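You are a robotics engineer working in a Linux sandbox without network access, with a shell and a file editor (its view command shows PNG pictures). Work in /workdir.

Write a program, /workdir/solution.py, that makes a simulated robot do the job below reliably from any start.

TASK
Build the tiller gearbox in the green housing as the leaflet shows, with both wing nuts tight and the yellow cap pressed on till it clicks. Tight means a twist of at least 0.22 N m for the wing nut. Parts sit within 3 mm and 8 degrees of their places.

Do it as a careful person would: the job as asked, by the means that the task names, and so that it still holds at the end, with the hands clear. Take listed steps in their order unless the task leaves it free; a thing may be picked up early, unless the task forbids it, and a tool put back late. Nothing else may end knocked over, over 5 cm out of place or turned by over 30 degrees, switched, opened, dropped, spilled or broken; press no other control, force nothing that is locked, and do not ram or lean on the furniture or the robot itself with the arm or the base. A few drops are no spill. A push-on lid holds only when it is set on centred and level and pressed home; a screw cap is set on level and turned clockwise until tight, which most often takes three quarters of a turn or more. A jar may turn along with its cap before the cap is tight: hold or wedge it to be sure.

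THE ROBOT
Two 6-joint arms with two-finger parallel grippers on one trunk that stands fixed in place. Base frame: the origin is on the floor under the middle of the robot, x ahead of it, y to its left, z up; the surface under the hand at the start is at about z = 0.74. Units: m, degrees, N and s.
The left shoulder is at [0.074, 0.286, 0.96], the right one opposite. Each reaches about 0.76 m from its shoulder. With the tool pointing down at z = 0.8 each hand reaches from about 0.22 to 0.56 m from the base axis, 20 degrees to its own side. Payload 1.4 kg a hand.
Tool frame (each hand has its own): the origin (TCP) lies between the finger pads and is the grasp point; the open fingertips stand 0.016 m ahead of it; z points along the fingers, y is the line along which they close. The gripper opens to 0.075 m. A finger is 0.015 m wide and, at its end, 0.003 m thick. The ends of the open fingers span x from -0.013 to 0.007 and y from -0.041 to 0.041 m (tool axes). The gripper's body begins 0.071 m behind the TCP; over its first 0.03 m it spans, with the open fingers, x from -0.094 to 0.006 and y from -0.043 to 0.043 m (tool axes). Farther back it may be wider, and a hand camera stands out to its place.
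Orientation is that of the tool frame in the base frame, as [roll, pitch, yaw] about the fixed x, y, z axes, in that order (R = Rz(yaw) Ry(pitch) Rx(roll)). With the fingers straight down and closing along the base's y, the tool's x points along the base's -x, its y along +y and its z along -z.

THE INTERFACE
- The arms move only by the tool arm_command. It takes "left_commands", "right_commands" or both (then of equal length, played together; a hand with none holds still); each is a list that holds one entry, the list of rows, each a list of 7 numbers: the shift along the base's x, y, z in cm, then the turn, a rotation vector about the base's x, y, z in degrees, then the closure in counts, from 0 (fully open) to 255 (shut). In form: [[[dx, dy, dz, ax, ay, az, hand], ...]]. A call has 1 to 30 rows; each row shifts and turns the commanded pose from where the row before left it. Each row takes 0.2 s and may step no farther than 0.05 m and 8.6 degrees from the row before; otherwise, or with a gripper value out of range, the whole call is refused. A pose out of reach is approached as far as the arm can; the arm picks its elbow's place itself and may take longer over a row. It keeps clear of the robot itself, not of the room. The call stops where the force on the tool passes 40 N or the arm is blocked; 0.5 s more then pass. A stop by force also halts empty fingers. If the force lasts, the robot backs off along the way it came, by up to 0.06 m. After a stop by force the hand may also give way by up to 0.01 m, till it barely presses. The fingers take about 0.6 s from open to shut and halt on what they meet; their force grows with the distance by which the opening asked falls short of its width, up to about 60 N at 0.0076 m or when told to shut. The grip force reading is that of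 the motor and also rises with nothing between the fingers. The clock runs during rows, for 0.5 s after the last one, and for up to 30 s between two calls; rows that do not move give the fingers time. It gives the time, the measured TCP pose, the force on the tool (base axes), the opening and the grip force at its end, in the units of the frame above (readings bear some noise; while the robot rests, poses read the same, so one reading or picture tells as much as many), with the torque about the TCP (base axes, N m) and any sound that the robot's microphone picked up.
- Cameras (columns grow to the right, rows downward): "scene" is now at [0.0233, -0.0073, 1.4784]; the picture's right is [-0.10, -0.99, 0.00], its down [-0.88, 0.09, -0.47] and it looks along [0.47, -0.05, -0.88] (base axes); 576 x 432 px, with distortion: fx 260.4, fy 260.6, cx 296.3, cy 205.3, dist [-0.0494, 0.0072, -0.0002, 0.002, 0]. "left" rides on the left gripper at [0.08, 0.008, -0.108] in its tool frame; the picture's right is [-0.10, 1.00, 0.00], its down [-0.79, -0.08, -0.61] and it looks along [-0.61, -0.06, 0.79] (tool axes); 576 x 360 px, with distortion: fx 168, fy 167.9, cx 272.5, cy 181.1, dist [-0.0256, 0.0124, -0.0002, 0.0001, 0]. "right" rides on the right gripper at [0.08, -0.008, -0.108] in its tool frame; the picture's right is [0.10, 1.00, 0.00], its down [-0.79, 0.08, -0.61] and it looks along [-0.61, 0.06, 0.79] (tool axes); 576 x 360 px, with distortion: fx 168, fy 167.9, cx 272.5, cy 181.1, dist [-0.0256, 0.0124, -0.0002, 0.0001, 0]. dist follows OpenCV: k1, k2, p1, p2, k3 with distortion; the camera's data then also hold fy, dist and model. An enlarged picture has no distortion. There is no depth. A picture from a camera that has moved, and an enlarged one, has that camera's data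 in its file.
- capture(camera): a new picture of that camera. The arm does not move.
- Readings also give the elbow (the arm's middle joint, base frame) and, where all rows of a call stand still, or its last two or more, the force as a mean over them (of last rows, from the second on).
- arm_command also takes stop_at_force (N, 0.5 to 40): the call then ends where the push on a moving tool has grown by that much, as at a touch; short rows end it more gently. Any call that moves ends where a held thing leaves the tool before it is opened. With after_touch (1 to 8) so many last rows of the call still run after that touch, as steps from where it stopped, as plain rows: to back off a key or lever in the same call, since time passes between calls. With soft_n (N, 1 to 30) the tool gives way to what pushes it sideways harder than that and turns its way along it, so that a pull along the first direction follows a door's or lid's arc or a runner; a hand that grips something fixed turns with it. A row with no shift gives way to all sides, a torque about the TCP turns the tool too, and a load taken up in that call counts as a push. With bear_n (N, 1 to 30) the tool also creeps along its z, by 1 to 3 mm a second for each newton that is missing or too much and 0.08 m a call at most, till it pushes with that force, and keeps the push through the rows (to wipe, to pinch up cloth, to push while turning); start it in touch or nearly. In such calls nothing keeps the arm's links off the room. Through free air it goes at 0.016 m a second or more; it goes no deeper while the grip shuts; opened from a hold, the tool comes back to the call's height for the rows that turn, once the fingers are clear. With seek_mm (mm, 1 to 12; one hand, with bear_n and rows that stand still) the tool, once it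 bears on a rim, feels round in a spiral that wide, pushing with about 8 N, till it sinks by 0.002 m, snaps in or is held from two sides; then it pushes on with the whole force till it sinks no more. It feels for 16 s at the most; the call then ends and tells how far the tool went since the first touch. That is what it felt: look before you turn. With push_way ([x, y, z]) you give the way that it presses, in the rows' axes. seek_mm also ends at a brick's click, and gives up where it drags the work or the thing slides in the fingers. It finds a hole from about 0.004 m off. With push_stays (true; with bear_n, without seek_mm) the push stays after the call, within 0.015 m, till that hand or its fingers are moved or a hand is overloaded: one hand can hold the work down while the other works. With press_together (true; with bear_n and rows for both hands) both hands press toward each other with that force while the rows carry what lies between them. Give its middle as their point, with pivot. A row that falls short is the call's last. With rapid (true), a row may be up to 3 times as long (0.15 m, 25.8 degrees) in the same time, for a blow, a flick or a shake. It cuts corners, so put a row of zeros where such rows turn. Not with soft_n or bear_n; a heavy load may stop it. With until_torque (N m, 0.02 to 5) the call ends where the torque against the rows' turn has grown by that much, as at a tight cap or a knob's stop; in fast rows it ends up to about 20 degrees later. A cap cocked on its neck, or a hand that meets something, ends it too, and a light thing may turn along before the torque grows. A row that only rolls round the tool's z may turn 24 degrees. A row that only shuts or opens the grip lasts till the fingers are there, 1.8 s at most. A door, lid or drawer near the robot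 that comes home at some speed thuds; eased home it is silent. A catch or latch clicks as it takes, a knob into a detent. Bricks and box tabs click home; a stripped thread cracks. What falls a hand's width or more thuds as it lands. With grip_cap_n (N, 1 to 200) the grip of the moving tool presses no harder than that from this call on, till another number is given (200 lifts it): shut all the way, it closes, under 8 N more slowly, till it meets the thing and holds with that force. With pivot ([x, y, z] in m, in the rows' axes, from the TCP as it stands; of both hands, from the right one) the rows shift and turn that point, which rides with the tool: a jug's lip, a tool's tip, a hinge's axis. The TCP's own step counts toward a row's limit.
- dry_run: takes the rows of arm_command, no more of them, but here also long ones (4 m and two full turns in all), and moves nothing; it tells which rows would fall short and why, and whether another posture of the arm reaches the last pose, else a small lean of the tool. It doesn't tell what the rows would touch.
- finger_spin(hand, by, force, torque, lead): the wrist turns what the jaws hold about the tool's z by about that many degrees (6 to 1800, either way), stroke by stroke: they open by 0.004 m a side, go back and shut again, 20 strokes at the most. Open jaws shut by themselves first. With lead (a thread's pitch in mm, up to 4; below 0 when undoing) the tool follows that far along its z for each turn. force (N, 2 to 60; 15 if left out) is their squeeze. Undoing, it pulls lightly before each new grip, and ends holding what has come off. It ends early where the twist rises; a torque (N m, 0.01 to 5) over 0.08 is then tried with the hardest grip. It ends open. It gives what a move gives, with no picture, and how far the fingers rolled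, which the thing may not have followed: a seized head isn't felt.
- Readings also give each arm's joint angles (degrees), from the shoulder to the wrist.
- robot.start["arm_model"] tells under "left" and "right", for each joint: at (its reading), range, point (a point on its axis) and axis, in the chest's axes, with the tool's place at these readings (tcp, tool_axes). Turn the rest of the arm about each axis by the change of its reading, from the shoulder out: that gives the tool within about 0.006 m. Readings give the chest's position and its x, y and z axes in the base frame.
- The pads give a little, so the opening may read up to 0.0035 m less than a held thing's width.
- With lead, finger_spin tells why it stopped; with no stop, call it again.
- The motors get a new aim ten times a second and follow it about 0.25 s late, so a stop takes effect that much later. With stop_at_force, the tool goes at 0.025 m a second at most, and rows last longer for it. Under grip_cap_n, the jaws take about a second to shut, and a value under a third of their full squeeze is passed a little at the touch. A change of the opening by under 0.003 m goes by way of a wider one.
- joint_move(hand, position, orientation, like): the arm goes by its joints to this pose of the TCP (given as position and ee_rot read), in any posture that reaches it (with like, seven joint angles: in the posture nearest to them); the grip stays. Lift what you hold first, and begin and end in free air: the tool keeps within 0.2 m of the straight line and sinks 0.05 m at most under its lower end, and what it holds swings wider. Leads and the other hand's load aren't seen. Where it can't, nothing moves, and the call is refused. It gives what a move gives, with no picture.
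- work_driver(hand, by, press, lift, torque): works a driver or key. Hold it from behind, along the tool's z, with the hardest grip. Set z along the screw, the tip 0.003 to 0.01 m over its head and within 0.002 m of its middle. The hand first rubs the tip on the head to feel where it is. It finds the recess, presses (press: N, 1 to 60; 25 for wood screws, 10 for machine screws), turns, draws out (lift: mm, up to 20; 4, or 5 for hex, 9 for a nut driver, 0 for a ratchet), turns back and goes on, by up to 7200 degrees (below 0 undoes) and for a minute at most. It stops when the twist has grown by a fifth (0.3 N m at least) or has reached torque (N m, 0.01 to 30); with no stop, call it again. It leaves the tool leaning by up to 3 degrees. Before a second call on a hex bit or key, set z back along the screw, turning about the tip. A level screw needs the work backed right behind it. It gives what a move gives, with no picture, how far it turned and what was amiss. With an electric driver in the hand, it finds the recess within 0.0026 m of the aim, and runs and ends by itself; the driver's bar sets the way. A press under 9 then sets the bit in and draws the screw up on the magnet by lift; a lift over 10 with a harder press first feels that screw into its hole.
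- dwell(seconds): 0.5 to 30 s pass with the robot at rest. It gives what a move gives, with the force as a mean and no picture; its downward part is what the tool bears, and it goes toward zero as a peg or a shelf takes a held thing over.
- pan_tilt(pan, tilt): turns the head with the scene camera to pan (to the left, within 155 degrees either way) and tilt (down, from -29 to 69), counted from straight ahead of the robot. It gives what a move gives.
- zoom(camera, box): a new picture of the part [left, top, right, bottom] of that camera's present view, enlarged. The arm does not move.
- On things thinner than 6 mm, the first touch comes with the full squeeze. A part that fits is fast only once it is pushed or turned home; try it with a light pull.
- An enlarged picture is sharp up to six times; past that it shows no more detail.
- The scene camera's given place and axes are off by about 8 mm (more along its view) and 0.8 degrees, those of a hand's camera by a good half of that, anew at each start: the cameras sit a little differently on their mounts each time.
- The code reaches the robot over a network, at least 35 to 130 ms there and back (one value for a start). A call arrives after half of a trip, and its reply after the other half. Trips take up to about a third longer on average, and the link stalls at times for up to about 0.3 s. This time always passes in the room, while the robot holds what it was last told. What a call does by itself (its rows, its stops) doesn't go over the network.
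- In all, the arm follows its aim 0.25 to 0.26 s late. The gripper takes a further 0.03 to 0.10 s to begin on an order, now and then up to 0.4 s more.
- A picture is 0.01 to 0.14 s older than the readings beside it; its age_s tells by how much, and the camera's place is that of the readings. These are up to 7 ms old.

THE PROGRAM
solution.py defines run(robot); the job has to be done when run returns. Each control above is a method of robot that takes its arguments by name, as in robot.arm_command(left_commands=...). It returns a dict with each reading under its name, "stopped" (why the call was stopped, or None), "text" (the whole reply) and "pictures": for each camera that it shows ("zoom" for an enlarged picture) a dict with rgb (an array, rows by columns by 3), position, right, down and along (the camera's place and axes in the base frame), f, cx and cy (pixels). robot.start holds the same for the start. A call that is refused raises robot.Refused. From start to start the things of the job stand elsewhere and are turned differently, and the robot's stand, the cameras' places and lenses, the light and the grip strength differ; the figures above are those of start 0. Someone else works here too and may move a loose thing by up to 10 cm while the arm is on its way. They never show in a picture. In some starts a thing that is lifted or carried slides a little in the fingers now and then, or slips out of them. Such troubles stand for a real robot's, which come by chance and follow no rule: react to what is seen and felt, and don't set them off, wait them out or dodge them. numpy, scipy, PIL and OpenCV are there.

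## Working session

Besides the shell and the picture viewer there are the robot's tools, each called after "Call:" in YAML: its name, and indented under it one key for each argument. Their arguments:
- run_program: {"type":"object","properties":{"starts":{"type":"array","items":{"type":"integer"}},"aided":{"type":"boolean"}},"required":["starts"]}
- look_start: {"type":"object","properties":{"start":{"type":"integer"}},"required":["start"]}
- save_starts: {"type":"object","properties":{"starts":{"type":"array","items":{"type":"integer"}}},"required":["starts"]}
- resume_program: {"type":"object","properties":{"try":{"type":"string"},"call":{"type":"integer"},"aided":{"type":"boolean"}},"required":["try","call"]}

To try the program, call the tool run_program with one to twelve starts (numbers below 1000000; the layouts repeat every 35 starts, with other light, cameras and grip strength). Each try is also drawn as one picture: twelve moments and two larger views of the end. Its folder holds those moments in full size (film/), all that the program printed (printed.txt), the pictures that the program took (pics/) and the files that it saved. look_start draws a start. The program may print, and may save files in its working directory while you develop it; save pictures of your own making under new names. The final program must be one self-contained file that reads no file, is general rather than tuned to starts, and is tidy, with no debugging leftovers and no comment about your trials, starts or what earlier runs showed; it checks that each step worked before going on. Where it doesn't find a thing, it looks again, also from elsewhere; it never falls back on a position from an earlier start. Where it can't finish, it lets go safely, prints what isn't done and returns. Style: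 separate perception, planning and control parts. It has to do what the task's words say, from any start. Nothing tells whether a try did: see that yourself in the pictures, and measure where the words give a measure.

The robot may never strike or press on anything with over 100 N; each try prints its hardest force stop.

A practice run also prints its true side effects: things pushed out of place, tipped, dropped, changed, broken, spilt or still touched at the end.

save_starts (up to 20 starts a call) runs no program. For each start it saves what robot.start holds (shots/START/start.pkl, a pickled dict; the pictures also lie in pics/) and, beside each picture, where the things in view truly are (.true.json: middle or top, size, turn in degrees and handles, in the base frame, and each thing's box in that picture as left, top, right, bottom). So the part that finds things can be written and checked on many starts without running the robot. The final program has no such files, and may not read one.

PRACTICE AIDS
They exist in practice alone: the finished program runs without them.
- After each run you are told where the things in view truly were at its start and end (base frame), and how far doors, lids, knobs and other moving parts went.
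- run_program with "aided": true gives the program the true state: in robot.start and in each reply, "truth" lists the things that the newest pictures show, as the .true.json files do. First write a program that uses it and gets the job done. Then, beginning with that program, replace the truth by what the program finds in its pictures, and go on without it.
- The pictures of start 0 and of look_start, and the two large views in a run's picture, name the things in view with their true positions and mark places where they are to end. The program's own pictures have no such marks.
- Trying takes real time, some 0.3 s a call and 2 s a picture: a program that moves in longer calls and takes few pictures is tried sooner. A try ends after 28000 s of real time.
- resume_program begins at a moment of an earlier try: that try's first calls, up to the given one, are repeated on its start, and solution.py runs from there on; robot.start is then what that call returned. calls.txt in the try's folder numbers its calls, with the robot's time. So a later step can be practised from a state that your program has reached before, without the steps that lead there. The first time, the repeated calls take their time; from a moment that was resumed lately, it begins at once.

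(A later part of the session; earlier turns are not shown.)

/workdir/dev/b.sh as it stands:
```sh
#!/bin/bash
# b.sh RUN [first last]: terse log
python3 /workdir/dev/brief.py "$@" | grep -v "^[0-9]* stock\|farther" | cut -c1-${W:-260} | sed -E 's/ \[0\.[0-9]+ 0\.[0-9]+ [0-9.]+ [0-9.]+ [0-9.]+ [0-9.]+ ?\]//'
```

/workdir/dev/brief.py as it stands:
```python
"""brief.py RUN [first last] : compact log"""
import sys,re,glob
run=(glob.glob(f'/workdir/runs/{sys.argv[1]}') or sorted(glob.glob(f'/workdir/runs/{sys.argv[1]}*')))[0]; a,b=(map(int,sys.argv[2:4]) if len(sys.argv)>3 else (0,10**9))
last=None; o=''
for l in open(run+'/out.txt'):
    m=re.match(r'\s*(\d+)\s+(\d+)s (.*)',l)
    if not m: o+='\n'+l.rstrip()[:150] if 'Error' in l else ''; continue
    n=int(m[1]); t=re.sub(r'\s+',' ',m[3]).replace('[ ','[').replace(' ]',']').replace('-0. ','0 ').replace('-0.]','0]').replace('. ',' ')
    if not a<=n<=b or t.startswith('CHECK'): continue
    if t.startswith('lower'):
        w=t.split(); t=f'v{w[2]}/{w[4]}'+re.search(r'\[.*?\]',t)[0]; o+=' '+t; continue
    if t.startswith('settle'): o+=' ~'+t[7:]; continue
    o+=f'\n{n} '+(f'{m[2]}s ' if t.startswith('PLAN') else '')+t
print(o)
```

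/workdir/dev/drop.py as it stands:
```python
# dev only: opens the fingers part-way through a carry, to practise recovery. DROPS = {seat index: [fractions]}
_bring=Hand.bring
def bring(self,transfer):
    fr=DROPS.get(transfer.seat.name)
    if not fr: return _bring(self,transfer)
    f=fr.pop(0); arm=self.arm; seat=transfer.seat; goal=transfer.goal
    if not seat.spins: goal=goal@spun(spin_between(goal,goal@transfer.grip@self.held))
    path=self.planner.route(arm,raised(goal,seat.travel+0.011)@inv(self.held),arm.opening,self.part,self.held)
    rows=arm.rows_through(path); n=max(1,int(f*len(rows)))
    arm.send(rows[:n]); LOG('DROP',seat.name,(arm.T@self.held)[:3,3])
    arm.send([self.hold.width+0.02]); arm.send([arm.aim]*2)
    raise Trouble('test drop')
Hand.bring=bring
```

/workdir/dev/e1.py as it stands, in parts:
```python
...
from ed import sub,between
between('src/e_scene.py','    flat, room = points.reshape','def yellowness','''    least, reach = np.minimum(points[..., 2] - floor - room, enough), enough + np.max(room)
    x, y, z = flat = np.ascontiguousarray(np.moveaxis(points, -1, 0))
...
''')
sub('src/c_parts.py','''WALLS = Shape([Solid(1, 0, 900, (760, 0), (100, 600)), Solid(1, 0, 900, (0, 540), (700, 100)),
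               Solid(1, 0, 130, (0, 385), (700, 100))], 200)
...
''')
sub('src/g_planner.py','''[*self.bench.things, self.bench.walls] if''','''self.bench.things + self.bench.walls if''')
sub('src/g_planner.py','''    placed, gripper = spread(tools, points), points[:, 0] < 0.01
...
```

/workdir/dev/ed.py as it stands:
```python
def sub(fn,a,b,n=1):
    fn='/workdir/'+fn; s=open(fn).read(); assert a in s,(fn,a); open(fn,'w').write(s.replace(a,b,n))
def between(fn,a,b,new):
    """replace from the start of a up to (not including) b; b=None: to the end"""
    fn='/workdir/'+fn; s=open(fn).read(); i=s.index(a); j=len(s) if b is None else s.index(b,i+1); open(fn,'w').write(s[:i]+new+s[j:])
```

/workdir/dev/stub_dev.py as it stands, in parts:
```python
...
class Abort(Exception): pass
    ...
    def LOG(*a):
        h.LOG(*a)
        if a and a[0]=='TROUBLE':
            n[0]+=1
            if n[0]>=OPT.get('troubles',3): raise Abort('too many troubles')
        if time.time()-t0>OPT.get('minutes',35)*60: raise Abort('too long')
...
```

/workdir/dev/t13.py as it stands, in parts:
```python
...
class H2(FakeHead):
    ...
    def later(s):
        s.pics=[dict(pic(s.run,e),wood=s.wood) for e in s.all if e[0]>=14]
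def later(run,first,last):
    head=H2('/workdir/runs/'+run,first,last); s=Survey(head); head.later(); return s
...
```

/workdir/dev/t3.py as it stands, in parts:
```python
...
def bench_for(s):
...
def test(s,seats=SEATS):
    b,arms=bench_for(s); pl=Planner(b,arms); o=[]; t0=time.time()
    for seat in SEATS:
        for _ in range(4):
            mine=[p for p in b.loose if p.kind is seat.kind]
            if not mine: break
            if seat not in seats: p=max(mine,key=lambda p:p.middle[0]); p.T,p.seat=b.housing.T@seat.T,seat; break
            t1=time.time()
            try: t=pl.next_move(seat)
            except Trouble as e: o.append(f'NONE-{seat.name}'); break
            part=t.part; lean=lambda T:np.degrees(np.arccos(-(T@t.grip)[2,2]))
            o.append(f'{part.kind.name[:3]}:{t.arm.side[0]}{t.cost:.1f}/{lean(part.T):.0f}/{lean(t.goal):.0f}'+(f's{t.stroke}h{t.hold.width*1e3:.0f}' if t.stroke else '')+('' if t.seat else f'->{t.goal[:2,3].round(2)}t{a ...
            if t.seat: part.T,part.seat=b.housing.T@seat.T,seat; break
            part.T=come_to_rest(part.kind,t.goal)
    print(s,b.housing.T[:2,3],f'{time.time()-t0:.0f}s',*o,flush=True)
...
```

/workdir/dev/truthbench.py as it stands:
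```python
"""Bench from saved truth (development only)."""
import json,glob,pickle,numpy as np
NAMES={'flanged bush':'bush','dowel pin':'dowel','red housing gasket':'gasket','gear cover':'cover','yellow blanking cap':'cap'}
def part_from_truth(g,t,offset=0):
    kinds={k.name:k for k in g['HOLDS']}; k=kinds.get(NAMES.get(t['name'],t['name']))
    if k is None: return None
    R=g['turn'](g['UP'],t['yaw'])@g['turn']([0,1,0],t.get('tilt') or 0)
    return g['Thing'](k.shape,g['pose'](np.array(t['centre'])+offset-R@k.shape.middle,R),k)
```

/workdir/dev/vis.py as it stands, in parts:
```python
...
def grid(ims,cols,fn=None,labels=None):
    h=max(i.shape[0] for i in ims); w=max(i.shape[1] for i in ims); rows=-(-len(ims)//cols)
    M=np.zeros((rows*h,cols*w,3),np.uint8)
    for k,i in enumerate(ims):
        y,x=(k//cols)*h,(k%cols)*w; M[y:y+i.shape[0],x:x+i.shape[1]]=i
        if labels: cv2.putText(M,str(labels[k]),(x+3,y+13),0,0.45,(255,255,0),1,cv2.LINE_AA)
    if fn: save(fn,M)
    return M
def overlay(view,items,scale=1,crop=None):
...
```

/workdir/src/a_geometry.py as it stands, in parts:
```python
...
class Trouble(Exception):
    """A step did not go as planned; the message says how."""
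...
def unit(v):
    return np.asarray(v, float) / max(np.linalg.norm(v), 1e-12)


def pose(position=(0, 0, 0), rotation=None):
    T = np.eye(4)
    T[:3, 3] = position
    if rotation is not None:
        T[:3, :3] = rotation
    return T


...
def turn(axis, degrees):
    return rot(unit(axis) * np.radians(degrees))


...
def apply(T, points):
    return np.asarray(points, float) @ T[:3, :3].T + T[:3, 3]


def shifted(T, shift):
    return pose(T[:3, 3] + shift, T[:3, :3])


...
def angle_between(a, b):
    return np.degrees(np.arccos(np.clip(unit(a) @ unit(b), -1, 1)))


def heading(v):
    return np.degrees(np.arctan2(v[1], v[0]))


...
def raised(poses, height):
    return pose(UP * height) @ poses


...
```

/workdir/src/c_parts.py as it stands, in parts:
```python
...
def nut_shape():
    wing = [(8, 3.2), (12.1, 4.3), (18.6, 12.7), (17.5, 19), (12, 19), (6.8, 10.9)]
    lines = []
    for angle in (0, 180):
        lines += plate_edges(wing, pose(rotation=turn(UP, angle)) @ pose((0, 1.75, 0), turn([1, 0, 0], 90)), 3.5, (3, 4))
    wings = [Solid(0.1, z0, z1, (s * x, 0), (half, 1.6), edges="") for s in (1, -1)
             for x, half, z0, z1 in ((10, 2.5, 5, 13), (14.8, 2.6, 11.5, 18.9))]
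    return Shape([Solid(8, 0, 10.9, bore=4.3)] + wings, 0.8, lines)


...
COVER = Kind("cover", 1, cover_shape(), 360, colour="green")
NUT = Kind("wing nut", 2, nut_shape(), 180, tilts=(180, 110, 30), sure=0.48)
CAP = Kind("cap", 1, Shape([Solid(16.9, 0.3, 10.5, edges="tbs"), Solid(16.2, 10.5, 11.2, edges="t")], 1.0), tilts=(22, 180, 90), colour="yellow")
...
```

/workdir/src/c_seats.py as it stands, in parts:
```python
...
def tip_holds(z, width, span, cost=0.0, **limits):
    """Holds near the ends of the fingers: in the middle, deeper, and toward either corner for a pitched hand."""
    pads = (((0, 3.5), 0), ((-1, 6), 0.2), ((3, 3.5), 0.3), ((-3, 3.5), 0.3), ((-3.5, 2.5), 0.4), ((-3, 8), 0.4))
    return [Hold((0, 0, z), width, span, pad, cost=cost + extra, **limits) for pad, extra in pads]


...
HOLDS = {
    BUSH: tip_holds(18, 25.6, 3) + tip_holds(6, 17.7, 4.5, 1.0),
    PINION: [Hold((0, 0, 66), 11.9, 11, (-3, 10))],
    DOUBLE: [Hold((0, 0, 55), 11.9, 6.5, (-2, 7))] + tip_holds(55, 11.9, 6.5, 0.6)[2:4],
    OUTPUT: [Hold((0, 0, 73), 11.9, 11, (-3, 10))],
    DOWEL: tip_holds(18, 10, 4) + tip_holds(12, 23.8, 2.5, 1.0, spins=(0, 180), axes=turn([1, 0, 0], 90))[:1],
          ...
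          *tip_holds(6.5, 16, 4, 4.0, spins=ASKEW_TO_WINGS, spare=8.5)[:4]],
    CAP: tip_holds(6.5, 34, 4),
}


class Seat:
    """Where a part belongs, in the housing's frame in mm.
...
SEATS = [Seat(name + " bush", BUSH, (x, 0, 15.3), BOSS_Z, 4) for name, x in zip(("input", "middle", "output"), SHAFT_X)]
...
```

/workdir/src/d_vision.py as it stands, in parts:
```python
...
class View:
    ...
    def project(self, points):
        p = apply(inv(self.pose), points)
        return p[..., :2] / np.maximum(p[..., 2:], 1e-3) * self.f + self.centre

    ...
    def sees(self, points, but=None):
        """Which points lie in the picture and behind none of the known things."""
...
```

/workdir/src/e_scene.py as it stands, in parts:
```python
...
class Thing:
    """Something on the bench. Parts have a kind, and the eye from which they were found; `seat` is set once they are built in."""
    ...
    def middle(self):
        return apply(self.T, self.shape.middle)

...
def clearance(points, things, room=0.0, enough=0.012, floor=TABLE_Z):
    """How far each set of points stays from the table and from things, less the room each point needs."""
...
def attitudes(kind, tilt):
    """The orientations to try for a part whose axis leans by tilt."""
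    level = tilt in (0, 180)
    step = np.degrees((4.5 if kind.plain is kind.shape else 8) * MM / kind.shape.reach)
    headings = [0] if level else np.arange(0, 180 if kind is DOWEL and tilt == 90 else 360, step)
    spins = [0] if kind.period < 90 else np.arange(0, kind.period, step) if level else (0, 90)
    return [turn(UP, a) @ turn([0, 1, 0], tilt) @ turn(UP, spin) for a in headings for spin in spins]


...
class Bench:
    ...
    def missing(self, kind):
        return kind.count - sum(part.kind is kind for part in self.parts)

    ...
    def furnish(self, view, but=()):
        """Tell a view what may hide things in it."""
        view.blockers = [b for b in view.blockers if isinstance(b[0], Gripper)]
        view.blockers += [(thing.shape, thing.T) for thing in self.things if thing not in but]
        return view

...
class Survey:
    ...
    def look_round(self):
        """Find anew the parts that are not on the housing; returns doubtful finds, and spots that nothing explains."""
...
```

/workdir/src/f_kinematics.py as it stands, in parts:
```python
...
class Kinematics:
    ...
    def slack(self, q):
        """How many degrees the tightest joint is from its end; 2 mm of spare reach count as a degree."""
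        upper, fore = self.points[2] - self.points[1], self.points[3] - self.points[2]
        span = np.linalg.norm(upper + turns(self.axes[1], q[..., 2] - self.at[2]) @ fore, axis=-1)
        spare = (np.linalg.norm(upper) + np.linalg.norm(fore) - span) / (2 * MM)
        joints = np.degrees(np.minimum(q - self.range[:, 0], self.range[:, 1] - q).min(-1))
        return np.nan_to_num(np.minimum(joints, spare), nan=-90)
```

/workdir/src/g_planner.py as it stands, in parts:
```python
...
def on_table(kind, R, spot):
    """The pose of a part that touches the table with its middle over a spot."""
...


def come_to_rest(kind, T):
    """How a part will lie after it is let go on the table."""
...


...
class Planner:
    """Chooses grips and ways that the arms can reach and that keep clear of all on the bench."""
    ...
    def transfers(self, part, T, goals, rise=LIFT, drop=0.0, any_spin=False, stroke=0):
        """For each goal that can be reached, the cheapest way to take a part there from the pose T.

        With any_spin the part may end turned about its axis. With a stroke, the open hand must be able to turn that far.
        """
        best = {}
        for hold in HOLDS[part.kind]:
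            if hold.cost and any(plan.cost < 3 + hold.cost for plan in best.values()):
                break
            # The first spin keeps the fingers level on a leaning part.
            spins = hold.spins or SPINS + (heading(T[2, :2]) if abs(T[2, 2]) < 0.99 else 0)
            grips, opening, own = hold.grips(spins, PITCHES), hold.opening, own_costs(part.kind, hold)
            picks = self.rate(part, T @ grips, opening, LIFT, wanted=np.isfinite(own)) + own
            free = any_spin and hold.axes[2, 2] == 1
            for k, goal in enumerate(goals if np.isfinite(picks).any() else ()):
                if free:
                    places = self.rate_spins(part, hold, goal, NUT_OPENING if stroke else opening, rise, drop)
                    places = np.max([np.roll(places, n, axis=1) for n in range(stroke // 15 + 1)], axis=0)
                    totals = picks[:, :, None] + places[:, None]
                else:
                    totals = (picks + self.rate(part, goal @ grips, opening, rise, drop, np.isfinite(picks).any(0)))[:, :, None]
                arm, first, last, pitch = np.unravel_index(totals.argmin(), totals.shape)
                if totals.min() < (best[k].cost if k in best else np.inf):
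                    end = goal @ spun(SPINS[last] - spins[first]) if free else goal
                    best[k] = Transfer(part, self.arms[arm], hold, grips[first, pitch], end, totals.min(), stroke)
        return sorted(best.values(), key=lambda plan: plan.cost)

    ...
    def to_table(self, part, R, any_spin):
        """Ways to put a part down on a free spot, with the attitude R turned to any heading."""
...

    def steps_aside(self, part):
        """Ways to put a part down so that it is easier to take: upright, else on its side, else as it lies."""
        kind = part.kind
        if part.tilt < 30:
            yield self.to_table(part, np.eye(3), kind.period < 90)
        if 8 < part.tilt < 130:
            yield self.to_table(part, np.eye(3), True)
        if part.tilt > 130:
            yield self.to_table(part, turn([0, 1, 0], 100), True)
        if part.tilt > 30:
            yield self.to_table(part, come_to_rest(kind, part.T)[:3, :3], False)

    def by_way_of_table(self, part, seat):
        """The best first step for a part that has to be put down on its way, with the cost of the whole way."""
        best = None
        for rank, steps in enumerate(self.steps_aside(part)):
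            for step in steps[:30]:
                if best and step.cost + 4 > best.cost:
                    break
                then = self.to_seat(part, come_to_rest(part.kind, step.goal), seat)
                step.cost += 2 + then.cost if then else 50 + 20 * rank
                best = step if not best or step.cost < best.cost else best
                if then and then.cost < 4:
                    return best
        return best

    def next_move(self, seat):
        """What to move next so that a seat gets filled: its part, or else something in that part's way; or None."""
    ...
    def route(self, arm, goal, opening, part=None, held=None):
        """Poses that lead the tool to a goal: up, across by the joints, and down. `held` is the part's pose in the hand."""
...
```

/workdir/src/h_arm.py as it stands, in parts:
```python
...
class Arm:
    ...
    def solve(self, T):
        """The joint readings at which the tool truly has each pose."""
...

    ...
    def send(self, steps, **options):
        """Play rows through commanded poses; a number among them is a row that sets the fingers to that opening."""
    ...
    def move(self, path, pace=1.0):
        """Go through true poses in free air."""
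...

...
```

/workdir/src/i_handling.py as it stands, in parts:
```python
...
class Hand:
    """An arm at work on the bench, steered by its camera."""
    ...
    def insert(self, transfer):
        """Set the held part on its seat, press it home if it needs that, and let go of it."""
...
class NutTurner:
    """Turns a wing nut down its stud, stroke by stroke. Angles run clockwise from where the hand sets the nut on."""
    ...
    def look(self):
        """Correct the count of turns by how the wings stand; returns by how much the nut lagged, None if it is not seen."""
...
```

```bash
cd /workdir; bash dev/b.sh 033_start7 | grep -v "swing to\| nut 0\.\| fix " | cut -c1-200
```

```text
13 housing [0.368 -0.026 0.74] -90.0 leaflet 0.79 [-0.031 0.312 0.134] 3
30 65s PLAN gasket left cost 1.0 gasket [0.248 0.274 0.758] lean 0 
38 find gasket 0.84 378 [2.5 1.3 -2.7 -0.1 0.1 0.4] ~[1.1 0.5 0.5]
40 gripped 7.8 of 8.9
42 held gasket 0.84 318 [0.4 -0.2 0 -0.2 -0.1 0.2]
43 DROP gasket [0.328 0.208 0.859]
45 TROUBLE gasket test drop
64 137s PLAN gasket left cost 4.4 gasket [0.329 0.21 0.75] lean 10 
66 find gasket 0.82 418 [-1.5 0.5 -1 0.4 0.5 -0.3] ~[0.7 0.5 -1.8]
68 gripped 7.7 of 8.9
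70 held gasket 0.77 322 [-0.8 -0.2 0.3 0.5 0.3 -0.1]
72 held gasket 0.76 320 [-0.1 -0.1 0.1 0 0 -0.1]
74 witness 0.81 0.74 484 [0.2 0 -0.1] [0.3 0.1 -0.3 -0.4 -0.2 0.1] ~[-0.2 0.1 -0.8 -0.1 0.1 -0.7]
76 held gasket 0.76 321 [0 0 0.1 0 0 0]
78 witness 0.80 0.74 482 [0.3 0 -0.1] [-0.1 0.2 -0.7 -0.1 0.1 0.] v34.9/31.2[-0.9 -0.3] v32.4/24.2[-0.5 0.7]
81 grope 3 [-0.6 0.7 -31.5] [-1.1 0.4 1.]
82 grope 4.5 [-1.4 0.5 -25.2] [0.3 0.4 0.1] v20.4/18.2[-0.5 0.1] v15.3/11.2[-0.7 0.6]
85 grope 3 [-0.1 0.4 -9.1] [0.1 -0.4 -0.3] v6.0/2.1[-1.5 -0.2] v2.1/-4.9[-0.1 0.6]
89 check 0.79 351 [-0.1 0.6 0.2 0 0 -0.2]
89 186s PLAN cover left cost 0.9 cover [0.463 0.334 0.762] lean 9 
91 find cover 0.78 754 [0.5 5.7 -2.1 -0.3 -0.3 0.2] ~[0.6 1.2 -0.5] ~[1.8 0.3 1.1] ~[-1.2 0.4 -2.2] ~[0.4 1.1 -0.2]
96 gripped 26.5 of 27.6
99 held cover 0.66 710 [1 0 -0.1 -0.4 -0.2 -2.1]
100 DROP cover [0.467 0.25 0.833]
102 TROUBLE cover test drop
121 251s PLAN cover left cost 2.7 cover [0.467 0.249 0.762] lean 5 
123 find cover 0.71 767 [-1.2 2.5 -0.8 0.7 -0.1 -0.1]
125 find cover 0.70 746 [0.1 0.8 -0.3 0.3 0 0] ~[-4.7 1.4 -9.4] ~[-2.9 0.2 -3.4] ~[-2 0.5 -2.5] ~[-0.9 1.4 -0.6]
130 gripped 27.3 of 27.6
133 held cover 0.68 646 [-0.4 -0.2 0.4 0.1 -0.2 -0.1]
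135 held cover 0.67 647 [0 -0.1 -0.1 -0.3 0.3 0.]
137 witness 0.71 0.62 569 [0.2 0 -0.1] [0.8 -0.8 -0.2 -0.6 0.7 -0.3] ~[1.2 1.4 0.4 1.7 1.4 0.4] ~[-0.2 0 0.4 0.2 0 0.8]
140 held cover 0.67 646 [0 0 0 0 0.1 0.]
142 witness 0.71 0.62 574 [0.1 0 -0.1] [0.4 0.1 -0.8 -0.5 0.5 -0.3] v40.2/38.6[0.6 0.9] v34.9/31.6[0.3 0.9] v31.8/24.6[-0.4 0.5]
146 grope 3 [-0.9 1.3 -25.4] [-0.5 1.1 -3.5] v21.1/18.4[-0.4 0.6] v13.5/11.4[-0.6 0.9] v8.4/4.4[-1.9 0.4] v1.6/-2.6[-0.5 0.9]
152 check 0.62 584 [-0.3 0.5 -0.3 0 -0.6 0.1]
152 303s PLAN left wing nut left cost 3.7 wing nut [0.512 0.052 0.75] lean 16 
157 gripped 14.2 of 16.0
161 DROP left wing nut [0.449 0.049 0.854]
162 HEARD thud None
163 TROUBLE left wing nut test drop
180 393s PLAN left wing nut left cost 12.1 wing nut [0.535 0.096 0.752] lean 19 [0.387 0.424 0.74]
182 438s PLAN left wing nut left cost 13.2 wing nut [0.537 0.096 0.752] lean 18 [0.387 0.424 0.74]
187 gripped 0.1 of 37.2
188 TROUBLE left wing nut the fingers missed the wing nut
206 confirm wing nut [0.551 0.106 0.752] t37 0.34 0.49
206 scanned [0.551 0.106 0.752] ['wing nut']
208 scanned [0.438 0.044 0.75] ['wing nut']
218 scanned [0.438 -0.096 0.75] ['wing nut']
220 scanned [0.573 -0.187 0.75] ['wing nut']
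223 scanned [0.19 0.316 0.75] ['wing nut']
226 scanned [0.2 0.05 0.74] ['wing nut']
230 scanned [0.2 -0.15 0.74] ['wing nut']
232 scanned [0.2 -0.35 0.74] ['wing nut']
234 scanned [0.2 -0.55 0.74] ['wing nut']
238 scanned [0.37 0.25 0.74] ['wing nut']
241 scanned [0.37 -0.15 0.74] ['wing nut']
243 scanned [0.37 -0.35 0.74] ['wing nut']
245 scanned [0.37 -0.55 0.74] ['wing nut']
248 scanned [0.54 0.25 0.74] ['wing nut']
251 scanned [0.54 -0.35 0.74] ['wing nut']
253 scanned [0.54 -0.55 0.74] ['wing nut']
256 scanned [0.68 0.25 0.74] ['wing nut']
259 scanned [0.68 -0.15 0.74] ['wing nut']
261 scanned [0.68 -0.35 0.74] ['wing nut']
263 scanned [0.68 -0.55 0.74] ['wing nut']
263 873s PLAN left wing nut left cost 10.0 wing nut [0.551 0.106 0.752] lean 32 
266 TROUBLE left wing nut the wing nut is not where it was seen
286 scanned [0.438 0.044 0.75] ['wing nut']
290 scanned [0.438 -0.096 0.75] ['wing nut']
293 scanned [0.547 0.101 0.75] ['wing nut']
296 scanned [0.573 -0.187 0.75] ['wing nut']
298 scanned [0.374 -0.612 0.75] ['wing nut']
301 scanned [0.2 0.25 0.74] ['wing nut']
303 scanned [0.2 0.05 0.74] ['wing nut']
306 scanned [0.2 -0.15 0.74] ['wing nut']
308 scanned [0.2 -0.35 0.74] ['wing nut']
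310 scanned [0.2 -0.55 0.74] ['wing nut']
314 scanned [0.37 0.25 0.74] ['wing nut']
319 scanned [0.37 -0.15 0.74] ['wing nut']
321 scanned [0.37 -0.35 0.74] ['wing nut']
324 scanned [0.54 0.25 0.74] ['wing nut']
327 scanned [0.54 -0.35 0.74] ['wing nut']
329 scanned [0.54 -0.55 0.74] ['wing nut']
332 scanned [0.68 0.25 0.74] ['wing nut']
335 scanned [0.68 -0.15 0.74] ['wing nut']
337 scanned [0.68 -0.35 0.74] ['wing nut']
339 scanned [0.68 -0.55 0.74] ['wing nut']
339 1313s PLAN left wing nut left cost 12.1 wing nut [0.551 0.104 0.752] lean 27 
342 1400s PLAN left wing nut left cost 14.3 wing nut [0.555 0.103 0.751] lean 42 
344 1490s PLAN left wing nut left cost 13.8 wing nut [0.552 0.106 0.753] lean 48 
346 TROUBLE left wing nut the wing nut is not where it was seen
365 scanned [0.438 0.044 0.75] ['wing nut']
369 scanned [0.438 -0.096 0.75] ['wing nut']
372 scanned [0.547 0.101 0.75] ['wing nut']
375 scanned [0.573 -0.187 0.75] ['wing nut']
378 scanned [0.19 0.316 0.75] ['wing nut']
381 scanned [0.2 0.05 0.74] ['wing nut']
386 confirm wing nut [0.194 -0.051 0.754] t179 0.35 0.51
386 confirm wing nut [0.194 -0.051 0.754] t179 0.35 0.51
386 scanned [0.2 -0.15 0.74] ['wing nut']
388 scanned [0.2 -0.35 0.74] ['wing nut']
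391 scanned [0.2 -0.55 0.74] ['wing nut']
395 scanned [0.37 0.25 0.74] ['wing nut']
400 scanned [0.37 -0.15 0.74] ['wing nut']
402 scanned [0.37 -0.35 0.74] ['wing nut']
404 scanned [0.37 -0.55 0.74] ['wing nut']
407 scanned [0.54 0.25 0.74] ['wing nut']
410 scanned [0.54 -0.35 0.74] ['wing nut']
412 scanned [0.54 -0.55 0.74] ['wing nut']
415 scanned [0.68 0.25 0.74] ['wing nut']
418 scanned [0.68 -0.15 0.74] ['wing nut']
420 scanned [0.68 -0.35 0.74] ['wing nut']
422 scanned [0.68 -0.55 0.74] ['wing nut']
422 1875s PLAN left wing nut left cost 34.6 wing nut [0.194 -0.052 0.75] lean 19 [0.387 0.424 0.74]
428 gripped 14.9 of 16.0
437 1970s PLAN left wing nut left cost 9.9 wing nut [0.388 0.424 0.749] lean 10 
443 gripped 14.4 of 16.0
455 pull: rose 0.0 [-2 0.7 -6.1]
497 HEARD None stopped in row 4 (left hand): the torque grew by the amount asked; the commanded pose is n
502 HEARD None stopped in row 9 (left hand): the torque grew by the amount asked; the commanded pose is n
522 scanned [0.438 0.044 0.75] ['wing nut']
525 scanned [0.438 -0.096 0.75] ['wing nut']
528 scanned [0.547 0.101 0.75] ['wing nut']
531 scanned [0.573 -0.187 0.75] ['wing nut']
534 scanned [0.19 0.316 0.75] ['wing nut']
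536 scanned [0.2 0.05 0.74] ['wing nut']
540 scanned [0.2 -0.15 0.74] ['wing nut']
542 scanned [0.2 -0.35 0.74] ['wing nut']
544 scanned [0.2 -0.55 0.74] ['wing nut']
544 TROUBLE right wing nut no hand can take a wing nut to its place
562 scanned [0.438 0.044 0.75] ['wing nut']
565 scanned [0.438 -0.096 0.75] ['wing nut']
568 scanned [0.547 0.101 0.75] ['wing nut']
568 Traceback (most recent call last):
```

```bash
cd /workdir; rm -f view/*; grep -n "stock\|find wing" runs/033_start7/out.txt | sed 's/bush[^;]*;//g; s/[a-z]* gear[^;]*;//g; s/input pin[^;]*;//g; s/dowel[^;]*;//g' | cut -c1-220 | head -24; ls runs/033_start7/my | awk -F_ '$1>=180 && $1<=232 || $1>=263 && $1<=266' | tr '\n' ' '; python3 - <<'EOF'
import sys; sys.path.insert(0,'dev')
from vis import *
ims=[];lab=[]
for n in (182,184,206,226,230,265):
    f=glob.glob('runs/033_start7/my/%04d*'%n)
    if f: ims.append(cv2.imread(f[0])[:,:,::-1]); lab.append(n)
grid(ims,3,'view/a.png',lab)
EOF
```

```text
2:  30   64s stock gasket 0.74 [0.248 0.274 0.758] t0; cover 0.70 [0.463 0.334 0.762] t1; wing nut 0.60 [ 0.194 -0.052  0.75 ] t1;   wing nut 0.53 [0.512 0.052 0.75 ] t1;       cap 0.67 [ 0.529 -0.02   0.746] t0;
14:  64  137s stock gasket 0.76 [0.329 0.21  0.75 ] t8; cover 0.71 [0.463 0.334 0.762] t1; wing nut 0.60 [ 0.194 -0.052  0.75 ] t1;   wing nut 0.53 [0.512 0.052 0.75 ] t1;       cap 0.68 [ 0.529 -0.02   0.746] t0;
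52: 121  251s stock cover 0.71 [0.467 0.249 0.762] t0; wing nut 0.59 [ 0.194 -0.052  0.75 ] t1;   wing nut 0.54 [0.512 0.052 0.75 ] t1;       cap 0.68 [ 0.529 -0.02   0.746] t0;
84: 154  307s find wing nut 0.56 257 [-0.2  3.1  2.6  0.1  1.2  0.8]
93: 180  354s stock wing nut 0.60 [ 0.194 -0.052  0.75 ] t1;         cap 0.68 [ 0.529 -0.02   0.746] t0; wing nut 0.54 [0.535 0.096 0.752] t34;
95: 182  405s find wing nut 0.43 276 [ 3.3 -0.2  0.1 -0.7 -8.9 -2.2]
97: 184  448s find wing nut 0.45 244 [ 1.4  0.6 -0.2 -1.3  0.3 -4.1]
102: 204  506s stock wing nut 0.59 [ 0.194 -0.052  0.75 ] t1;         cap 0.68 [ 0.529 -0.02   0.746] t0;
128: 266  886s find wing nut 0.18 273 [ -1.7  -5.2   2.7 -10.3  -3.1 -12.5]
130: 283  954s stock wing nut 0.60 [ 0.194 -0.052  0.75 ] t1;         cap 0.68 [ 0.529 -0.02   0.746] t0;
152: 342 1327s find wing nut 0.32 273 [  5.7  -1.8  -0.6   0.6 -16.3  -8. ]
154: 344 1411s find wing nut 0.29 266 [-3.5  1.4  3.1 -5.   1.4 -8.4]
156: 346 1510s find wing nut 0.24 67 [ 66.6 -76.2  -0.8   2.2  -4.2  -3.2]
158: 362 1581s stock wing nut 0.60 [ 0.194 -0.052  0.75 ] t1;         cap 0.68 [ 0.529 -0.02   0.746] t0;
182: 425 1888s find wing nut 0.53 266 [-3.7 -3.5 -0.4  0.9  0.4 -0.1]
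193: 439 1982s find wing nut 0.54 255 [-1.7 -0.1  0.6 -0.5 -0.4  0.5]
261: 520 2171s stock         cap 0.68 [ 0.529 -0.02   0.746] t0;
272: 560 2351s stock         cap 0.68 [ 0.529 -0.02   0.746] t0;
287:    self.take_stock(thorough=troubles > 1)
289:  File "/workdir/src/j_job.py", line 43, in take_stock
0180_scene.png 0182_left.png 0184_left.png 0190_scene.png 0191_scene.png 0192_scene.png 0193_scene.png 0194_scene.png 0195_scene.png 0196_scene.png 0197_scene.png 0198_scene.png 0199_scene.png 0200_scene.png 0201_scene.png 0202_scene.png 0203_scene.png 0204_scene.png 0206_left.png 0208_left.png 0212_right.png 0214_right.png 0216_right.png 0218_right.png 0220_right.png 0223_left.png 0226_left.png 0230_right.png 0232_right.png 0263_right.png 0266_left.png 
```

View /workdir/view/a.png

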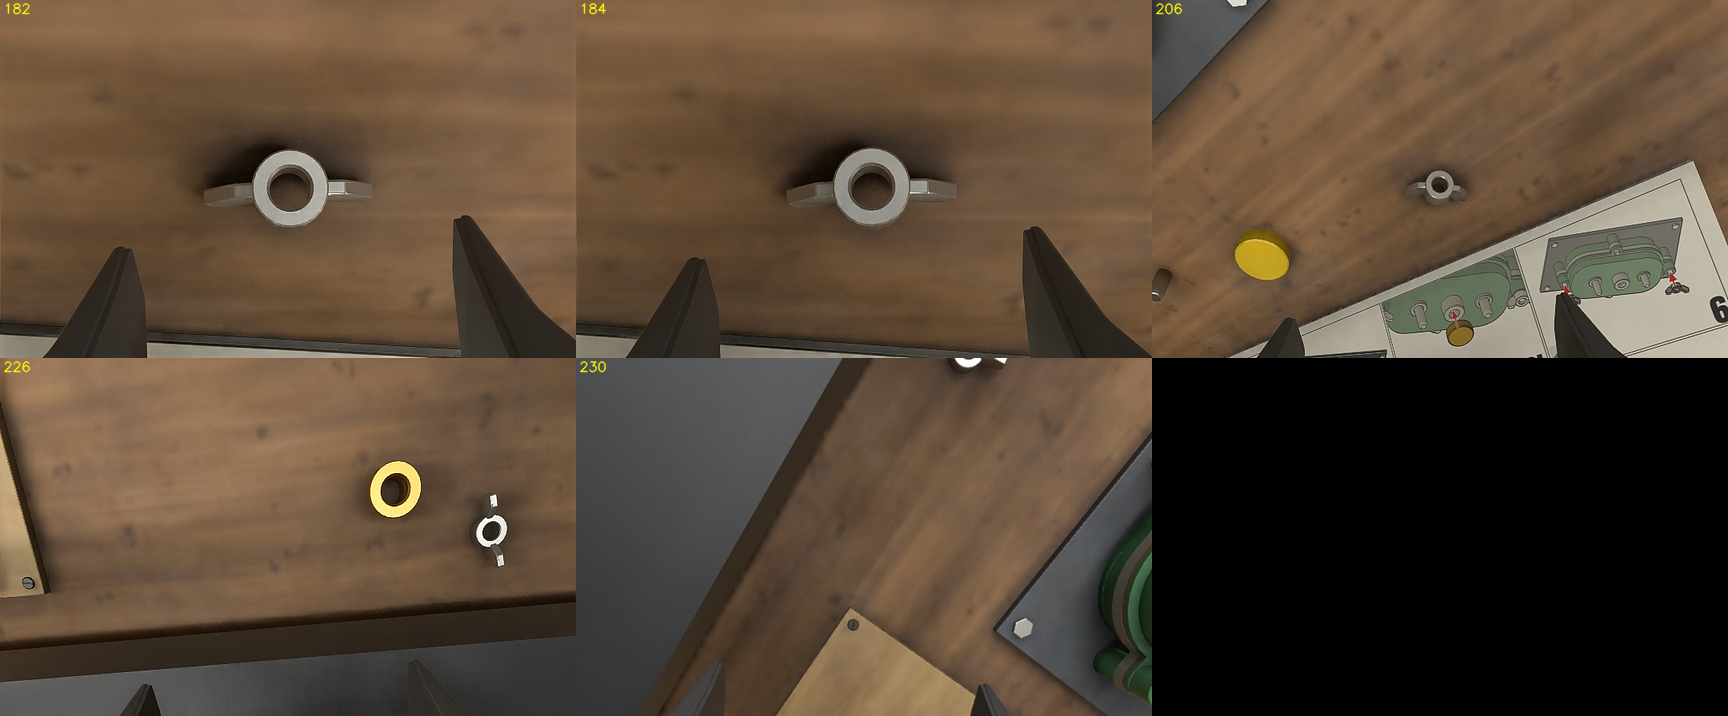

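```bash
cd /workdir; python3 - <<'EOF'
import sys; sys.path.insert(0,'dev')
from ed import *
sub('src/c_parts.py','tilts=(180, 110, 30), sure=0.48','tilts=(128, 90, 180), sure=0.48')
EOF
cat > dev/t15.py <<'EOF'
from t13 import *
import pickle
for first,last in ((164,180),(189,204),(267,283)):
    s=later('033_start7',first,last); b=s.bench
    for k in (8,9): p=Thing(SEATS[k].kind.shape,b.housing.T@SEATS[k].T,SEATS[k].kind); p.seat=SEATS[k]; b.parts.append(p)
    t0=time.time(); d,spots=s.look_round()
    print(first,'%.0fs'%(time.time()-t0),[(round(p.score,2),p.middle,round(p.tilt)) for p in b.loose if p.kind is NUT],'doubt',[(p.kind.name,round(p.score,2),p.middle,round(p.tilt)) for p in d if b.missing(p.kind)],flush=True)
EOF
python3 dev/t15.py
```

```text
164 23s [(0.6, array([ 0.194, -0.052,  0.75 ]), 1), (0.52, array([0.542, 0.096, 0.748]), 129)] doubt []
189 35s [(0.6, array([ 0.194, -0.052,  0.75 ]), 1)] doubt [('wing nut', 0.34, array([0.544, 0.098, 0.76 ]), 124)]
267 41s [(0.6, array([ 0.194, -0.052,  0.75 ]), 1)] doubt [('wing nut', 0.34, array([0.544, 0.098, 0.76 ]), 125), ('wing nut', 0.33, array([0.544, 0.099, 0.76 ]), 126)]
```

```bash
cd /workdir; python3 - <<'EOF'
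import re
s=open('dev/t3.py').read()
s=s.replace("""            try: t=pl.next_move(seat)
            except Trouble as e: o.append(f'NONE-{seat.name}'); break
""","""            t=pl.next_move(seat)
            if not t: o.append(f'NONE-{seat.name}'); break
""")
open('dev/t3.py','w').write(s)
EOF
cat > dev/t16.py <<'EOF'
"""planner on a dropped part: t16.py START SEAT tilt spin x y heading..."""
from t3 import *
def trial(s,k,tilt,spin,xy,head):
    b,arms=bench_for(s); pl=Planner(b,arms); seat=SEATS[k]; o=[]
    for st in SEATS[:k]:
        p=next((p for p in b.loose if p.kind is st.kind),None)
        if p is None: p=Thing(st.kind.shape,None,st.kind); b.parts.append(p)
        p.T,p.seat=b.housing.T@st.T,st
    b.parts=[p for p in b.parts if p.seat or p.kind is not seat.kind]
    part=Thing(seat.kind.shape,on_table(seat.kind,turn(UP,head)@turn([0,1,0],tilt)@turn(UP,spin),np.array(xy)),seat.kind); b.parts.append(part)
    for _ in range(5):
        t1=time.time(); t=pl.next_move(seat)
        if not t: o.append('NONE'); break
        lean=lambda T:np.degrees(np.arccos(-(T@t.grip)[2,2])); q=t.part
        o.append(f'{q.kind.name[:3]}:{t.arm.side[0]}{t.cost:.1f}/{lean(q.T):.0f}/{lean(t.goal):.0f}w{t.hold.width*1e3:.0f}'+(f's{t.stroke}' if t.stroke else '')+('' if t.seat else f'->{t.goal[:2,3].round(2)}t{angle_between(t.goal[:3,2],UP):.0f}')+f'({time.time()-t1:.0f}s)')
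        if t.seat: break
        q.T=come_to_rest(q.kind,t.goal)
    print(s,seat.name,tilt,xy,head,*o,flush=True)
if __name__=='__main__':
    s,k,tilt,spin=map(int,sys.argv[1:5]); xy=tuple(map(float,sys.argv[5:7]))
    for head in sys.argv[7:]: trial(s,k,tilt,spin,xy,int(head))
EOF
timeout 560 python3 dev/t16.py 7 10 128 90 0.55 0.1 180 0 90
```

```text
7 left wing nut 128 (0.55, 0.1) 180 NONE
7 left wing nut 128 (0.55, 0.1) 0 NONE
7 left wing nut 128 (0.55, 0.1) 90 NONE
```

```bash
cd /workdir; python3 - <<'EOF'
import sys; sys.path.insert(0,'dev')
from ed import *
sub('src/c_seats.py','''    CAP: tip_holds(6.5, 34, 4),
}
''','''    CAP: tip_holds(6.5, 34, 4),
}
# Holds that serve only to stand a part up on the table.
RIGHTING_HOLDS = {NUT: tip_holds(12.7, 37.2, 1, 4.5, spins=(90, 270))[:4]}
''')
sub('src/g_planner.py','for hold in HOLDS[part.kind]:','for hold in HOLDS[part.kind] + ([] if stroke else RIGHTING_HOLDS.get(part.kind, [])):')
between('src/g_planner.py','    def steps_aside(self','    def by_way_of_table','''    def steps_aside(self, part):
        """Ways to put a part down so that it is easier to take: upright or nearly so, else on its side, else as it lies."""
        kind = part.kind
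        if part.tilt < 30:
            yield self.to_table(part, np.eye(3), kind.period < 90)
        if 8 < part.tilt < 110:
            yield self.to_table(part, np.eye(3), True)
        if 50 < part.tilt < 110 and kind in (NUT, CAP):
            yield self.to_table(part, turn([0, 1, 0], 22) @ turn(UP, 90), kind is CAP)
        if part.tilt > 110:
            yield self.to_table(part, turn([0, 1, 0], min(100, part.tilt - 35)) @ turn(UP, 90), kind is not NUT)
        if part.tilt > 30:
            yield self.to_table(part, come_to_rest(kind, part.T)[:3, :3], False)

''')
EOF
cat > dev/t15.py <<'EOF'
from t13 import *
s=later('033_start7',189,204); b=s.bench
for k in (8,9): p=Thing(SEATS[k].kind.shape,b.housing.T@SEATS[k].T,SEATS[k].kind); p.seat=SEATS[k]; b.parts.append(p)
d,spots=s.look_round()
p=[p for p in d if p.kind is NUT][0]
v=b.furnish(s.head.look(p.middle,0.16)); 
sight=unit(p.eye-p.middle)
for dz in (0,-4,-8,-12):
    pts=apply(shifted(p.T,sight/sight[2]*dz*MM),NUT.skin)
    print(dz,pts[:,2].min(),[(t.kind.name if t.kind else len(t.shape.solids),round(float(clearance(pts,[t],floor=0))*1e3,1)) for t in b.things if clearance(pts,[t],floor=0)<0.01],v.sees(pts).mean())
print([(t.middle,len(t.shape.solids)) for t in b.fixed])
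EOF
python3 dev/t15.py &
timeout 560 python3 dev/t16.py 7 10 128 90 0.55 0.1 180 0 90; wait
```

```text
7 left wing nut 128 (0.55, 0.1) 180 win:l60.2/18/17w37->[0.39 0.42]t93(23s) win:l14.2/30/38w37->[0.38 0.43]t22(9s) win:l2.3/5/5w16s195(0s)
0 0.74 [] 1.0
-4 0.736 [] 1.0
-8 0.732 [] 1.0
-12 0.728 [] 1.0
[(array([ 0.368, -0.026,  0.779]), 27), (array([ 0.353, -0.312,  0.755]), 10), (array([0.251, 0.274, 0.748]), 7), (array([0.681, 0.005, 0.873]), 1), (array([0.   , 0.   , 0.927]), 3)]
7 left wing nut 128 (0.55, 0.1) 0 win:l82.1/17/17w37->[0.38 0.43]t128(9s) win:l59.7/8/27w37->[0.38 0.43]t93(21s) win:l15.8/20/48w37->[0.39 0.43]t22(6s) win:l2.3/5/5w16s195(0s)
7 left wing nut 128 (0.55, 0.1) 90 win:l60.1/8/27w37->[0.38 0.43]t93(32s) win:l15.8/20/48w37->[0.39 0.43]t22(6s) win:l2.3/5/5w16s195(0s)
```

```bash
cd /workdir; python3 - <<'EOF'
import sys; sys.path.insert(0,'dev')
from ed import *
sub('src/e_scene.py','if level else (0, 90)','if level else [90]')
EOF
cat > dev/t15.py <<'EOF'
from t13 import *
ims=[]
for first,last in ((164,180),(189,204),(267,283)):
    s=later('033_start7',first,last); b=s.bench
    for k in (8,9): p=Thing(SEATS[k].kind.shape,b.housing.T@SEATS[k].T,SEATS[k].kind); p.seat=SEATS[k]; b.parts.append(p)
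    t0=time.time(); d,spots=s.look_round()
    print(first,'%.0fs'%(time.time()-t0),[(round(p.score,2),p.middle,round(p.tilt)) for p in b.loose if p.kind is NUT],'doubt',[(p.kind.name,round(p.score,2),p.middle,round(p.tilt)) for p in d if b.missing(p.kind)],flush=True)
    c=[p for p in b.loose+d if p.kind is NUT and p.middle[0]>0.5][:1]
    at=np.array([0.55,0.1,0.747]); v=b.furnish(s.head.look(at,0.16)); u=(v.project(at)*4).astype(int)
    for items in ([],[(p.shape,p.T) for p in c]): ims.append(overlay(v,items,4)[max(u[1]-130,0):u[1]+130,max(u[0]-130,0):u[0]+130])
grid(ims,6,'view/a.png')
EOF
rm -f view/*; python3 dev/t15.py
```

```text
164 30s [(0.6, array([ 0.194, -0.052,  0.75 ]), 1), (0.52, array([0.542, 0.096, 0.748]), 129)] doubt []
189 31s [(0.6, array([ 0.194, -0.052,  0.75 ]), 1), (0.55, array([0.555, 0.1  , 0.748]), 130)] doubt []
267 31s [(0.6, array([ 0.194, -0.052,  0.75 ]), 1), (0.55, array([0.555, 0.1  , 0.748]), 130)] doubt []
```

View /workdir/view/a.png

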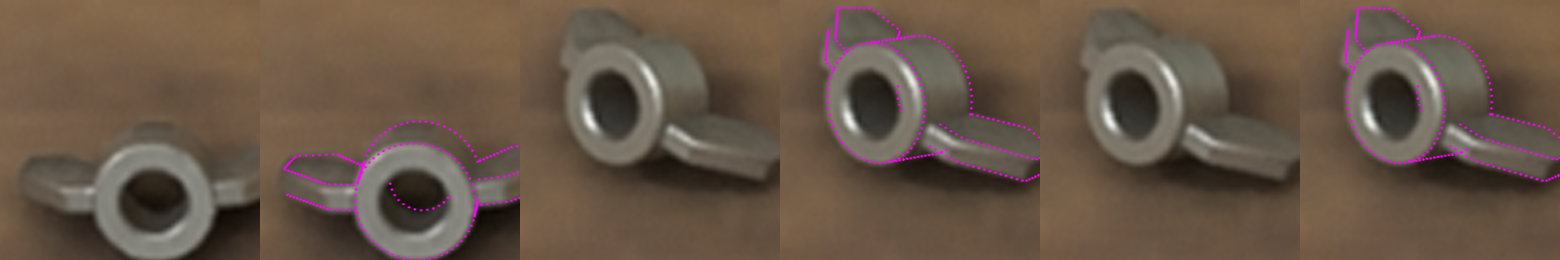

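```bash
cd /workdir; python3 - <<'EOF'
import sys; sys.path.insert(0,'dev')
from ed import *
sub('src/c_parts.py','''    lines = []
    for angle in (0, 180):''','''    bore = [turn(UP, angle) @ [4.3, 0, 0] for angle in range(0, 361, 12)]
    lines = [(a, b, -UP, -UP) for a, b in zip(bore, bore[1:])]
    for angle in (0, 180):''')
EOF
python3 dev/t15.py
cat >> dev/drop.py <<'EOF'
_put=Hand.put_down
def put_down(self,goal):
    _put(self,goal); LOG('PUT',goal[:3,3])
Hand.put_down=put_down
if globals().get('NO_SCREW'):
    def start_thread(self):
        self.hand.bring(self.transfer); LOG('AT STUD'); raise SystemError('done')
    NutTurner.start_thread=start_thread
EOF
cat > dev/opt.json <<'EOF'
{"skip":[0,1,2,3,4,5,6,7,8,9],"troubles":6,"minutes":14,"code":"NO_SCREW=1\nDROPS={'left wing nut':[0.45,0.45]}\nexec(open('/workdir/dev/drop.py').read())\n_nm=Planner.next_move\ndef nm(self,seat):\n    low=[p for p in self.bench.loose if p.kind is NUT and p.tilt>20]\n    if low: DROPS.clear(); self.bench.parts=[p for p in self.bench.parts if p.kind is not NUT or p in low]; NUT.count=1\n    self.whim=0\n    return _nm(self,seat)\nPlanner.next_move=nm"}
EOF
```

```text
164 31s [(0.6, array([ 0.194, -0.052,  0.75 ]), 1), (0.6, array([0.541, 0.096, 0.748]), 129)] doubt []
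189 35s [(0.6, array([ 0.194, -0.052,  0.75 ]), 1), (0.6, array([0.556, 0.1  , 0.748]), 130)] doubt []
267 35s [(0.6, array([ 0.194, -0.052,  0.75 ]), 1), (0.6, array([0.556, 0.1  , 0.748]), 130)] doubt []
```

Call:
run_program:
  starts: [3]

```text
start 3: the program ran to its end; ended at 198 s after 104 calls; force stops 0; side effects: gb nut0 is still touched; picture: runs/034_start3/film.png
truly, at the start (base frame, m): flanged bush middle [0.577, -0.163, 0.751], turned 148.0 degrees; flanged bush middle [0.42, -0.213, 0.76], turned -21.0 degrees; flanged bush middle [0.238, 0.105, 0.751], turned -171.0 degrees; input pinion middle [0.273, -0.276, 0.789], turned 74.0 degrees; double gear middle [0.562, 0.056, 0.772], turned -11.0 degrees; output gear middle [0.325, -0.099, 0.784], turned 46.0 degrees; dowel pin middle [0.227, 0.029, 0.752], turned 83.0 degrees; dowel pin middle [0.208, -0.032, 0.752], turned 30.0 degrees; red housing gasket middle [0.3, 0.33, 0.758], turned -90.0 degrees; gear cover middle [0.493, 0.335, 0.761], turned -106.0 degrees; wing nut middle [0.285, 0.033, 0.749], turned -97.0 degrees; wing nut middle [0.287, 0.127, 0.749], turned 48.0 degrees; yellow blanking cap middle [0.646, -0.269, 0.745], turned -89.0 degrees; gearbox leaflet middle [0.733, 0.053, 0.873], turned -86.0 degrees
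truly, at the end (base frame, m): flanged bush middle [0.577, -0.163, 0.751], turned 148.0 degrees; flanged bush middle [0.42, -0.213, 0.76], turned -21.0 degrees; flanged bush middle [0.238, 0.105, 0.751], turned -171.0 degrees; input pinion middle [0.273, -0.276, 0.789], turned 74.0 degrees; double gear middle [0.562, 0.056, 0.772], turned -11.0 degrees; output gear middle [0.325, -0.099, 0.784], turned 46.0 degrees; dowel pin middle [0.227, 0.029, 0.752], turned 83.0 degrees; dowel pin middle [0.208, -0.032, 0.752], turned 30.0 degrees; red housing gasket middle [0.3, 0.33, 0.758], turned -90.0 degrees; gear cover middle [0.493, 0.335, 0.761], turned -106.0 degrees; wing nut middle [0.419, 0.124, 0.844], turned 55.0 degrees; wing nut middle [0.324, 0.143, 0.749], turned 157.0 degrees; yellow blanking cap middle [0.646, -0.269, 0.745], turned -89.0 degrees; gearbox leaflet middle [0.733, 0.053, 0.873], turned -86.0 degrees
At the left wing nut: test drop.
At the left wing nut: test drop.
e 18, in <lambda>
    h.guarded(lambda: g['run'](robot))
                      ~~~~~~~~^^^^^^^
  File "/workdir/src/j_job.py", line 102, in run
    while left and job.fill(left[0]):
                   ~~~~~~~~^^^^^^^^^
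  File "/workdir/src/j_job.py", line 87, in fill
    self.step(seat)
    ~~~~~~~~~^^^^^^
  File "/workdir/src/j_job.py", line 58, in step
    NutTurner(hand, plan).screw_on()
    ~~~~~~~~~~~~~~~~~~~~~~~~~~~~~~^^
  File "/workdir/src/i_handling.py", line 452, in screw_on
    self.start_thread()
    ~~~~~~~~~~~~~~~~~^^
  File "<string>", line 20, in start_thread
SystemError: done
```

```bash
cd /workdir; bash dev/b.sh 034_start3 | grep -v "swing to\| nut 0\.\| fix " | cut -c1-200
```

```text
13 housing [0.423 0.028 0.74] -90.1 leaflet 0.77 [-0.025 0.306 0.13] 3
30 65s PLAN left wing nut left cost 1.1 wing nut [0.29 0.126 0.75] lean 1 
40 gripped 14.4 of 16.0
43 DROP left wing nut [0.335 0.119 0.854]
44 HEARD thud None
45 TROUBLE left wing nut test drop
64 142s PLAN left wing nut left cost 1.1 wing nut [0.334 0.12 0.75] lean 1 
70 gripped 14.1 of 16.0
73 DROP left wing nut [0.328 0.142 0.85]
74 HEARD thud None
75 TROUBLE left wing nut test drop
94 210s PLAN left wing nut left cost 1.1 wing nut [0.288 0.032 0.75] lean 1 
99 gripped 14.6 of 16.0
104 AT STUD
104 Traceback (most recent call last):
SystemError: done
```

```bash
cd /workdir; python3 - <<'EOF'
s=open('dev/drop.py').read()
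s=s.replace("""    path=self.planner.route(""","""    if f<0:
        arm.move([raised(arm.T,0.04)])
        for sg in (1,-1):
            T=arm.T@pose(rotation=turn([1,0,0],sg*-f))
            if arm.kinematics.slack(arm.solve(T[None]))[0]>3: break
        arm.move([T],0.5); LOG('DROP tilted',sg,(arm.T@self.held)[:3,3]); arm.send([self.hold.width+0.03]); arm.send([arm.aim]*2)
        raise Trouble('test drop')
    path=self.planner.route(""")
open('dev/drop.py','w').write(s)
s=open('dev/opt.json').read().replace('[0.45,0.45]','[-62,-62,-62]').replace('"minutes":14','"minutes":16'); open('dev/opt.json','w').write(s)
EOF
(for a in "3 3 66 0 0.3 -0.15 0 90 200" "3 3 99 0 0.52 -0.1 45 270" "3 4 36 0 0.3 -0.15 0 120" "3 4 127 0 0.52 -0.1 0 120" "3 5 122 0 0.3 -0.15 30 200" "3 5 60 0 0.52 -0.12 100"; do python3 dev/t16.py $a; done > /tmp/t16.txt 2>&1 &) 
```

```text
(no output)
```

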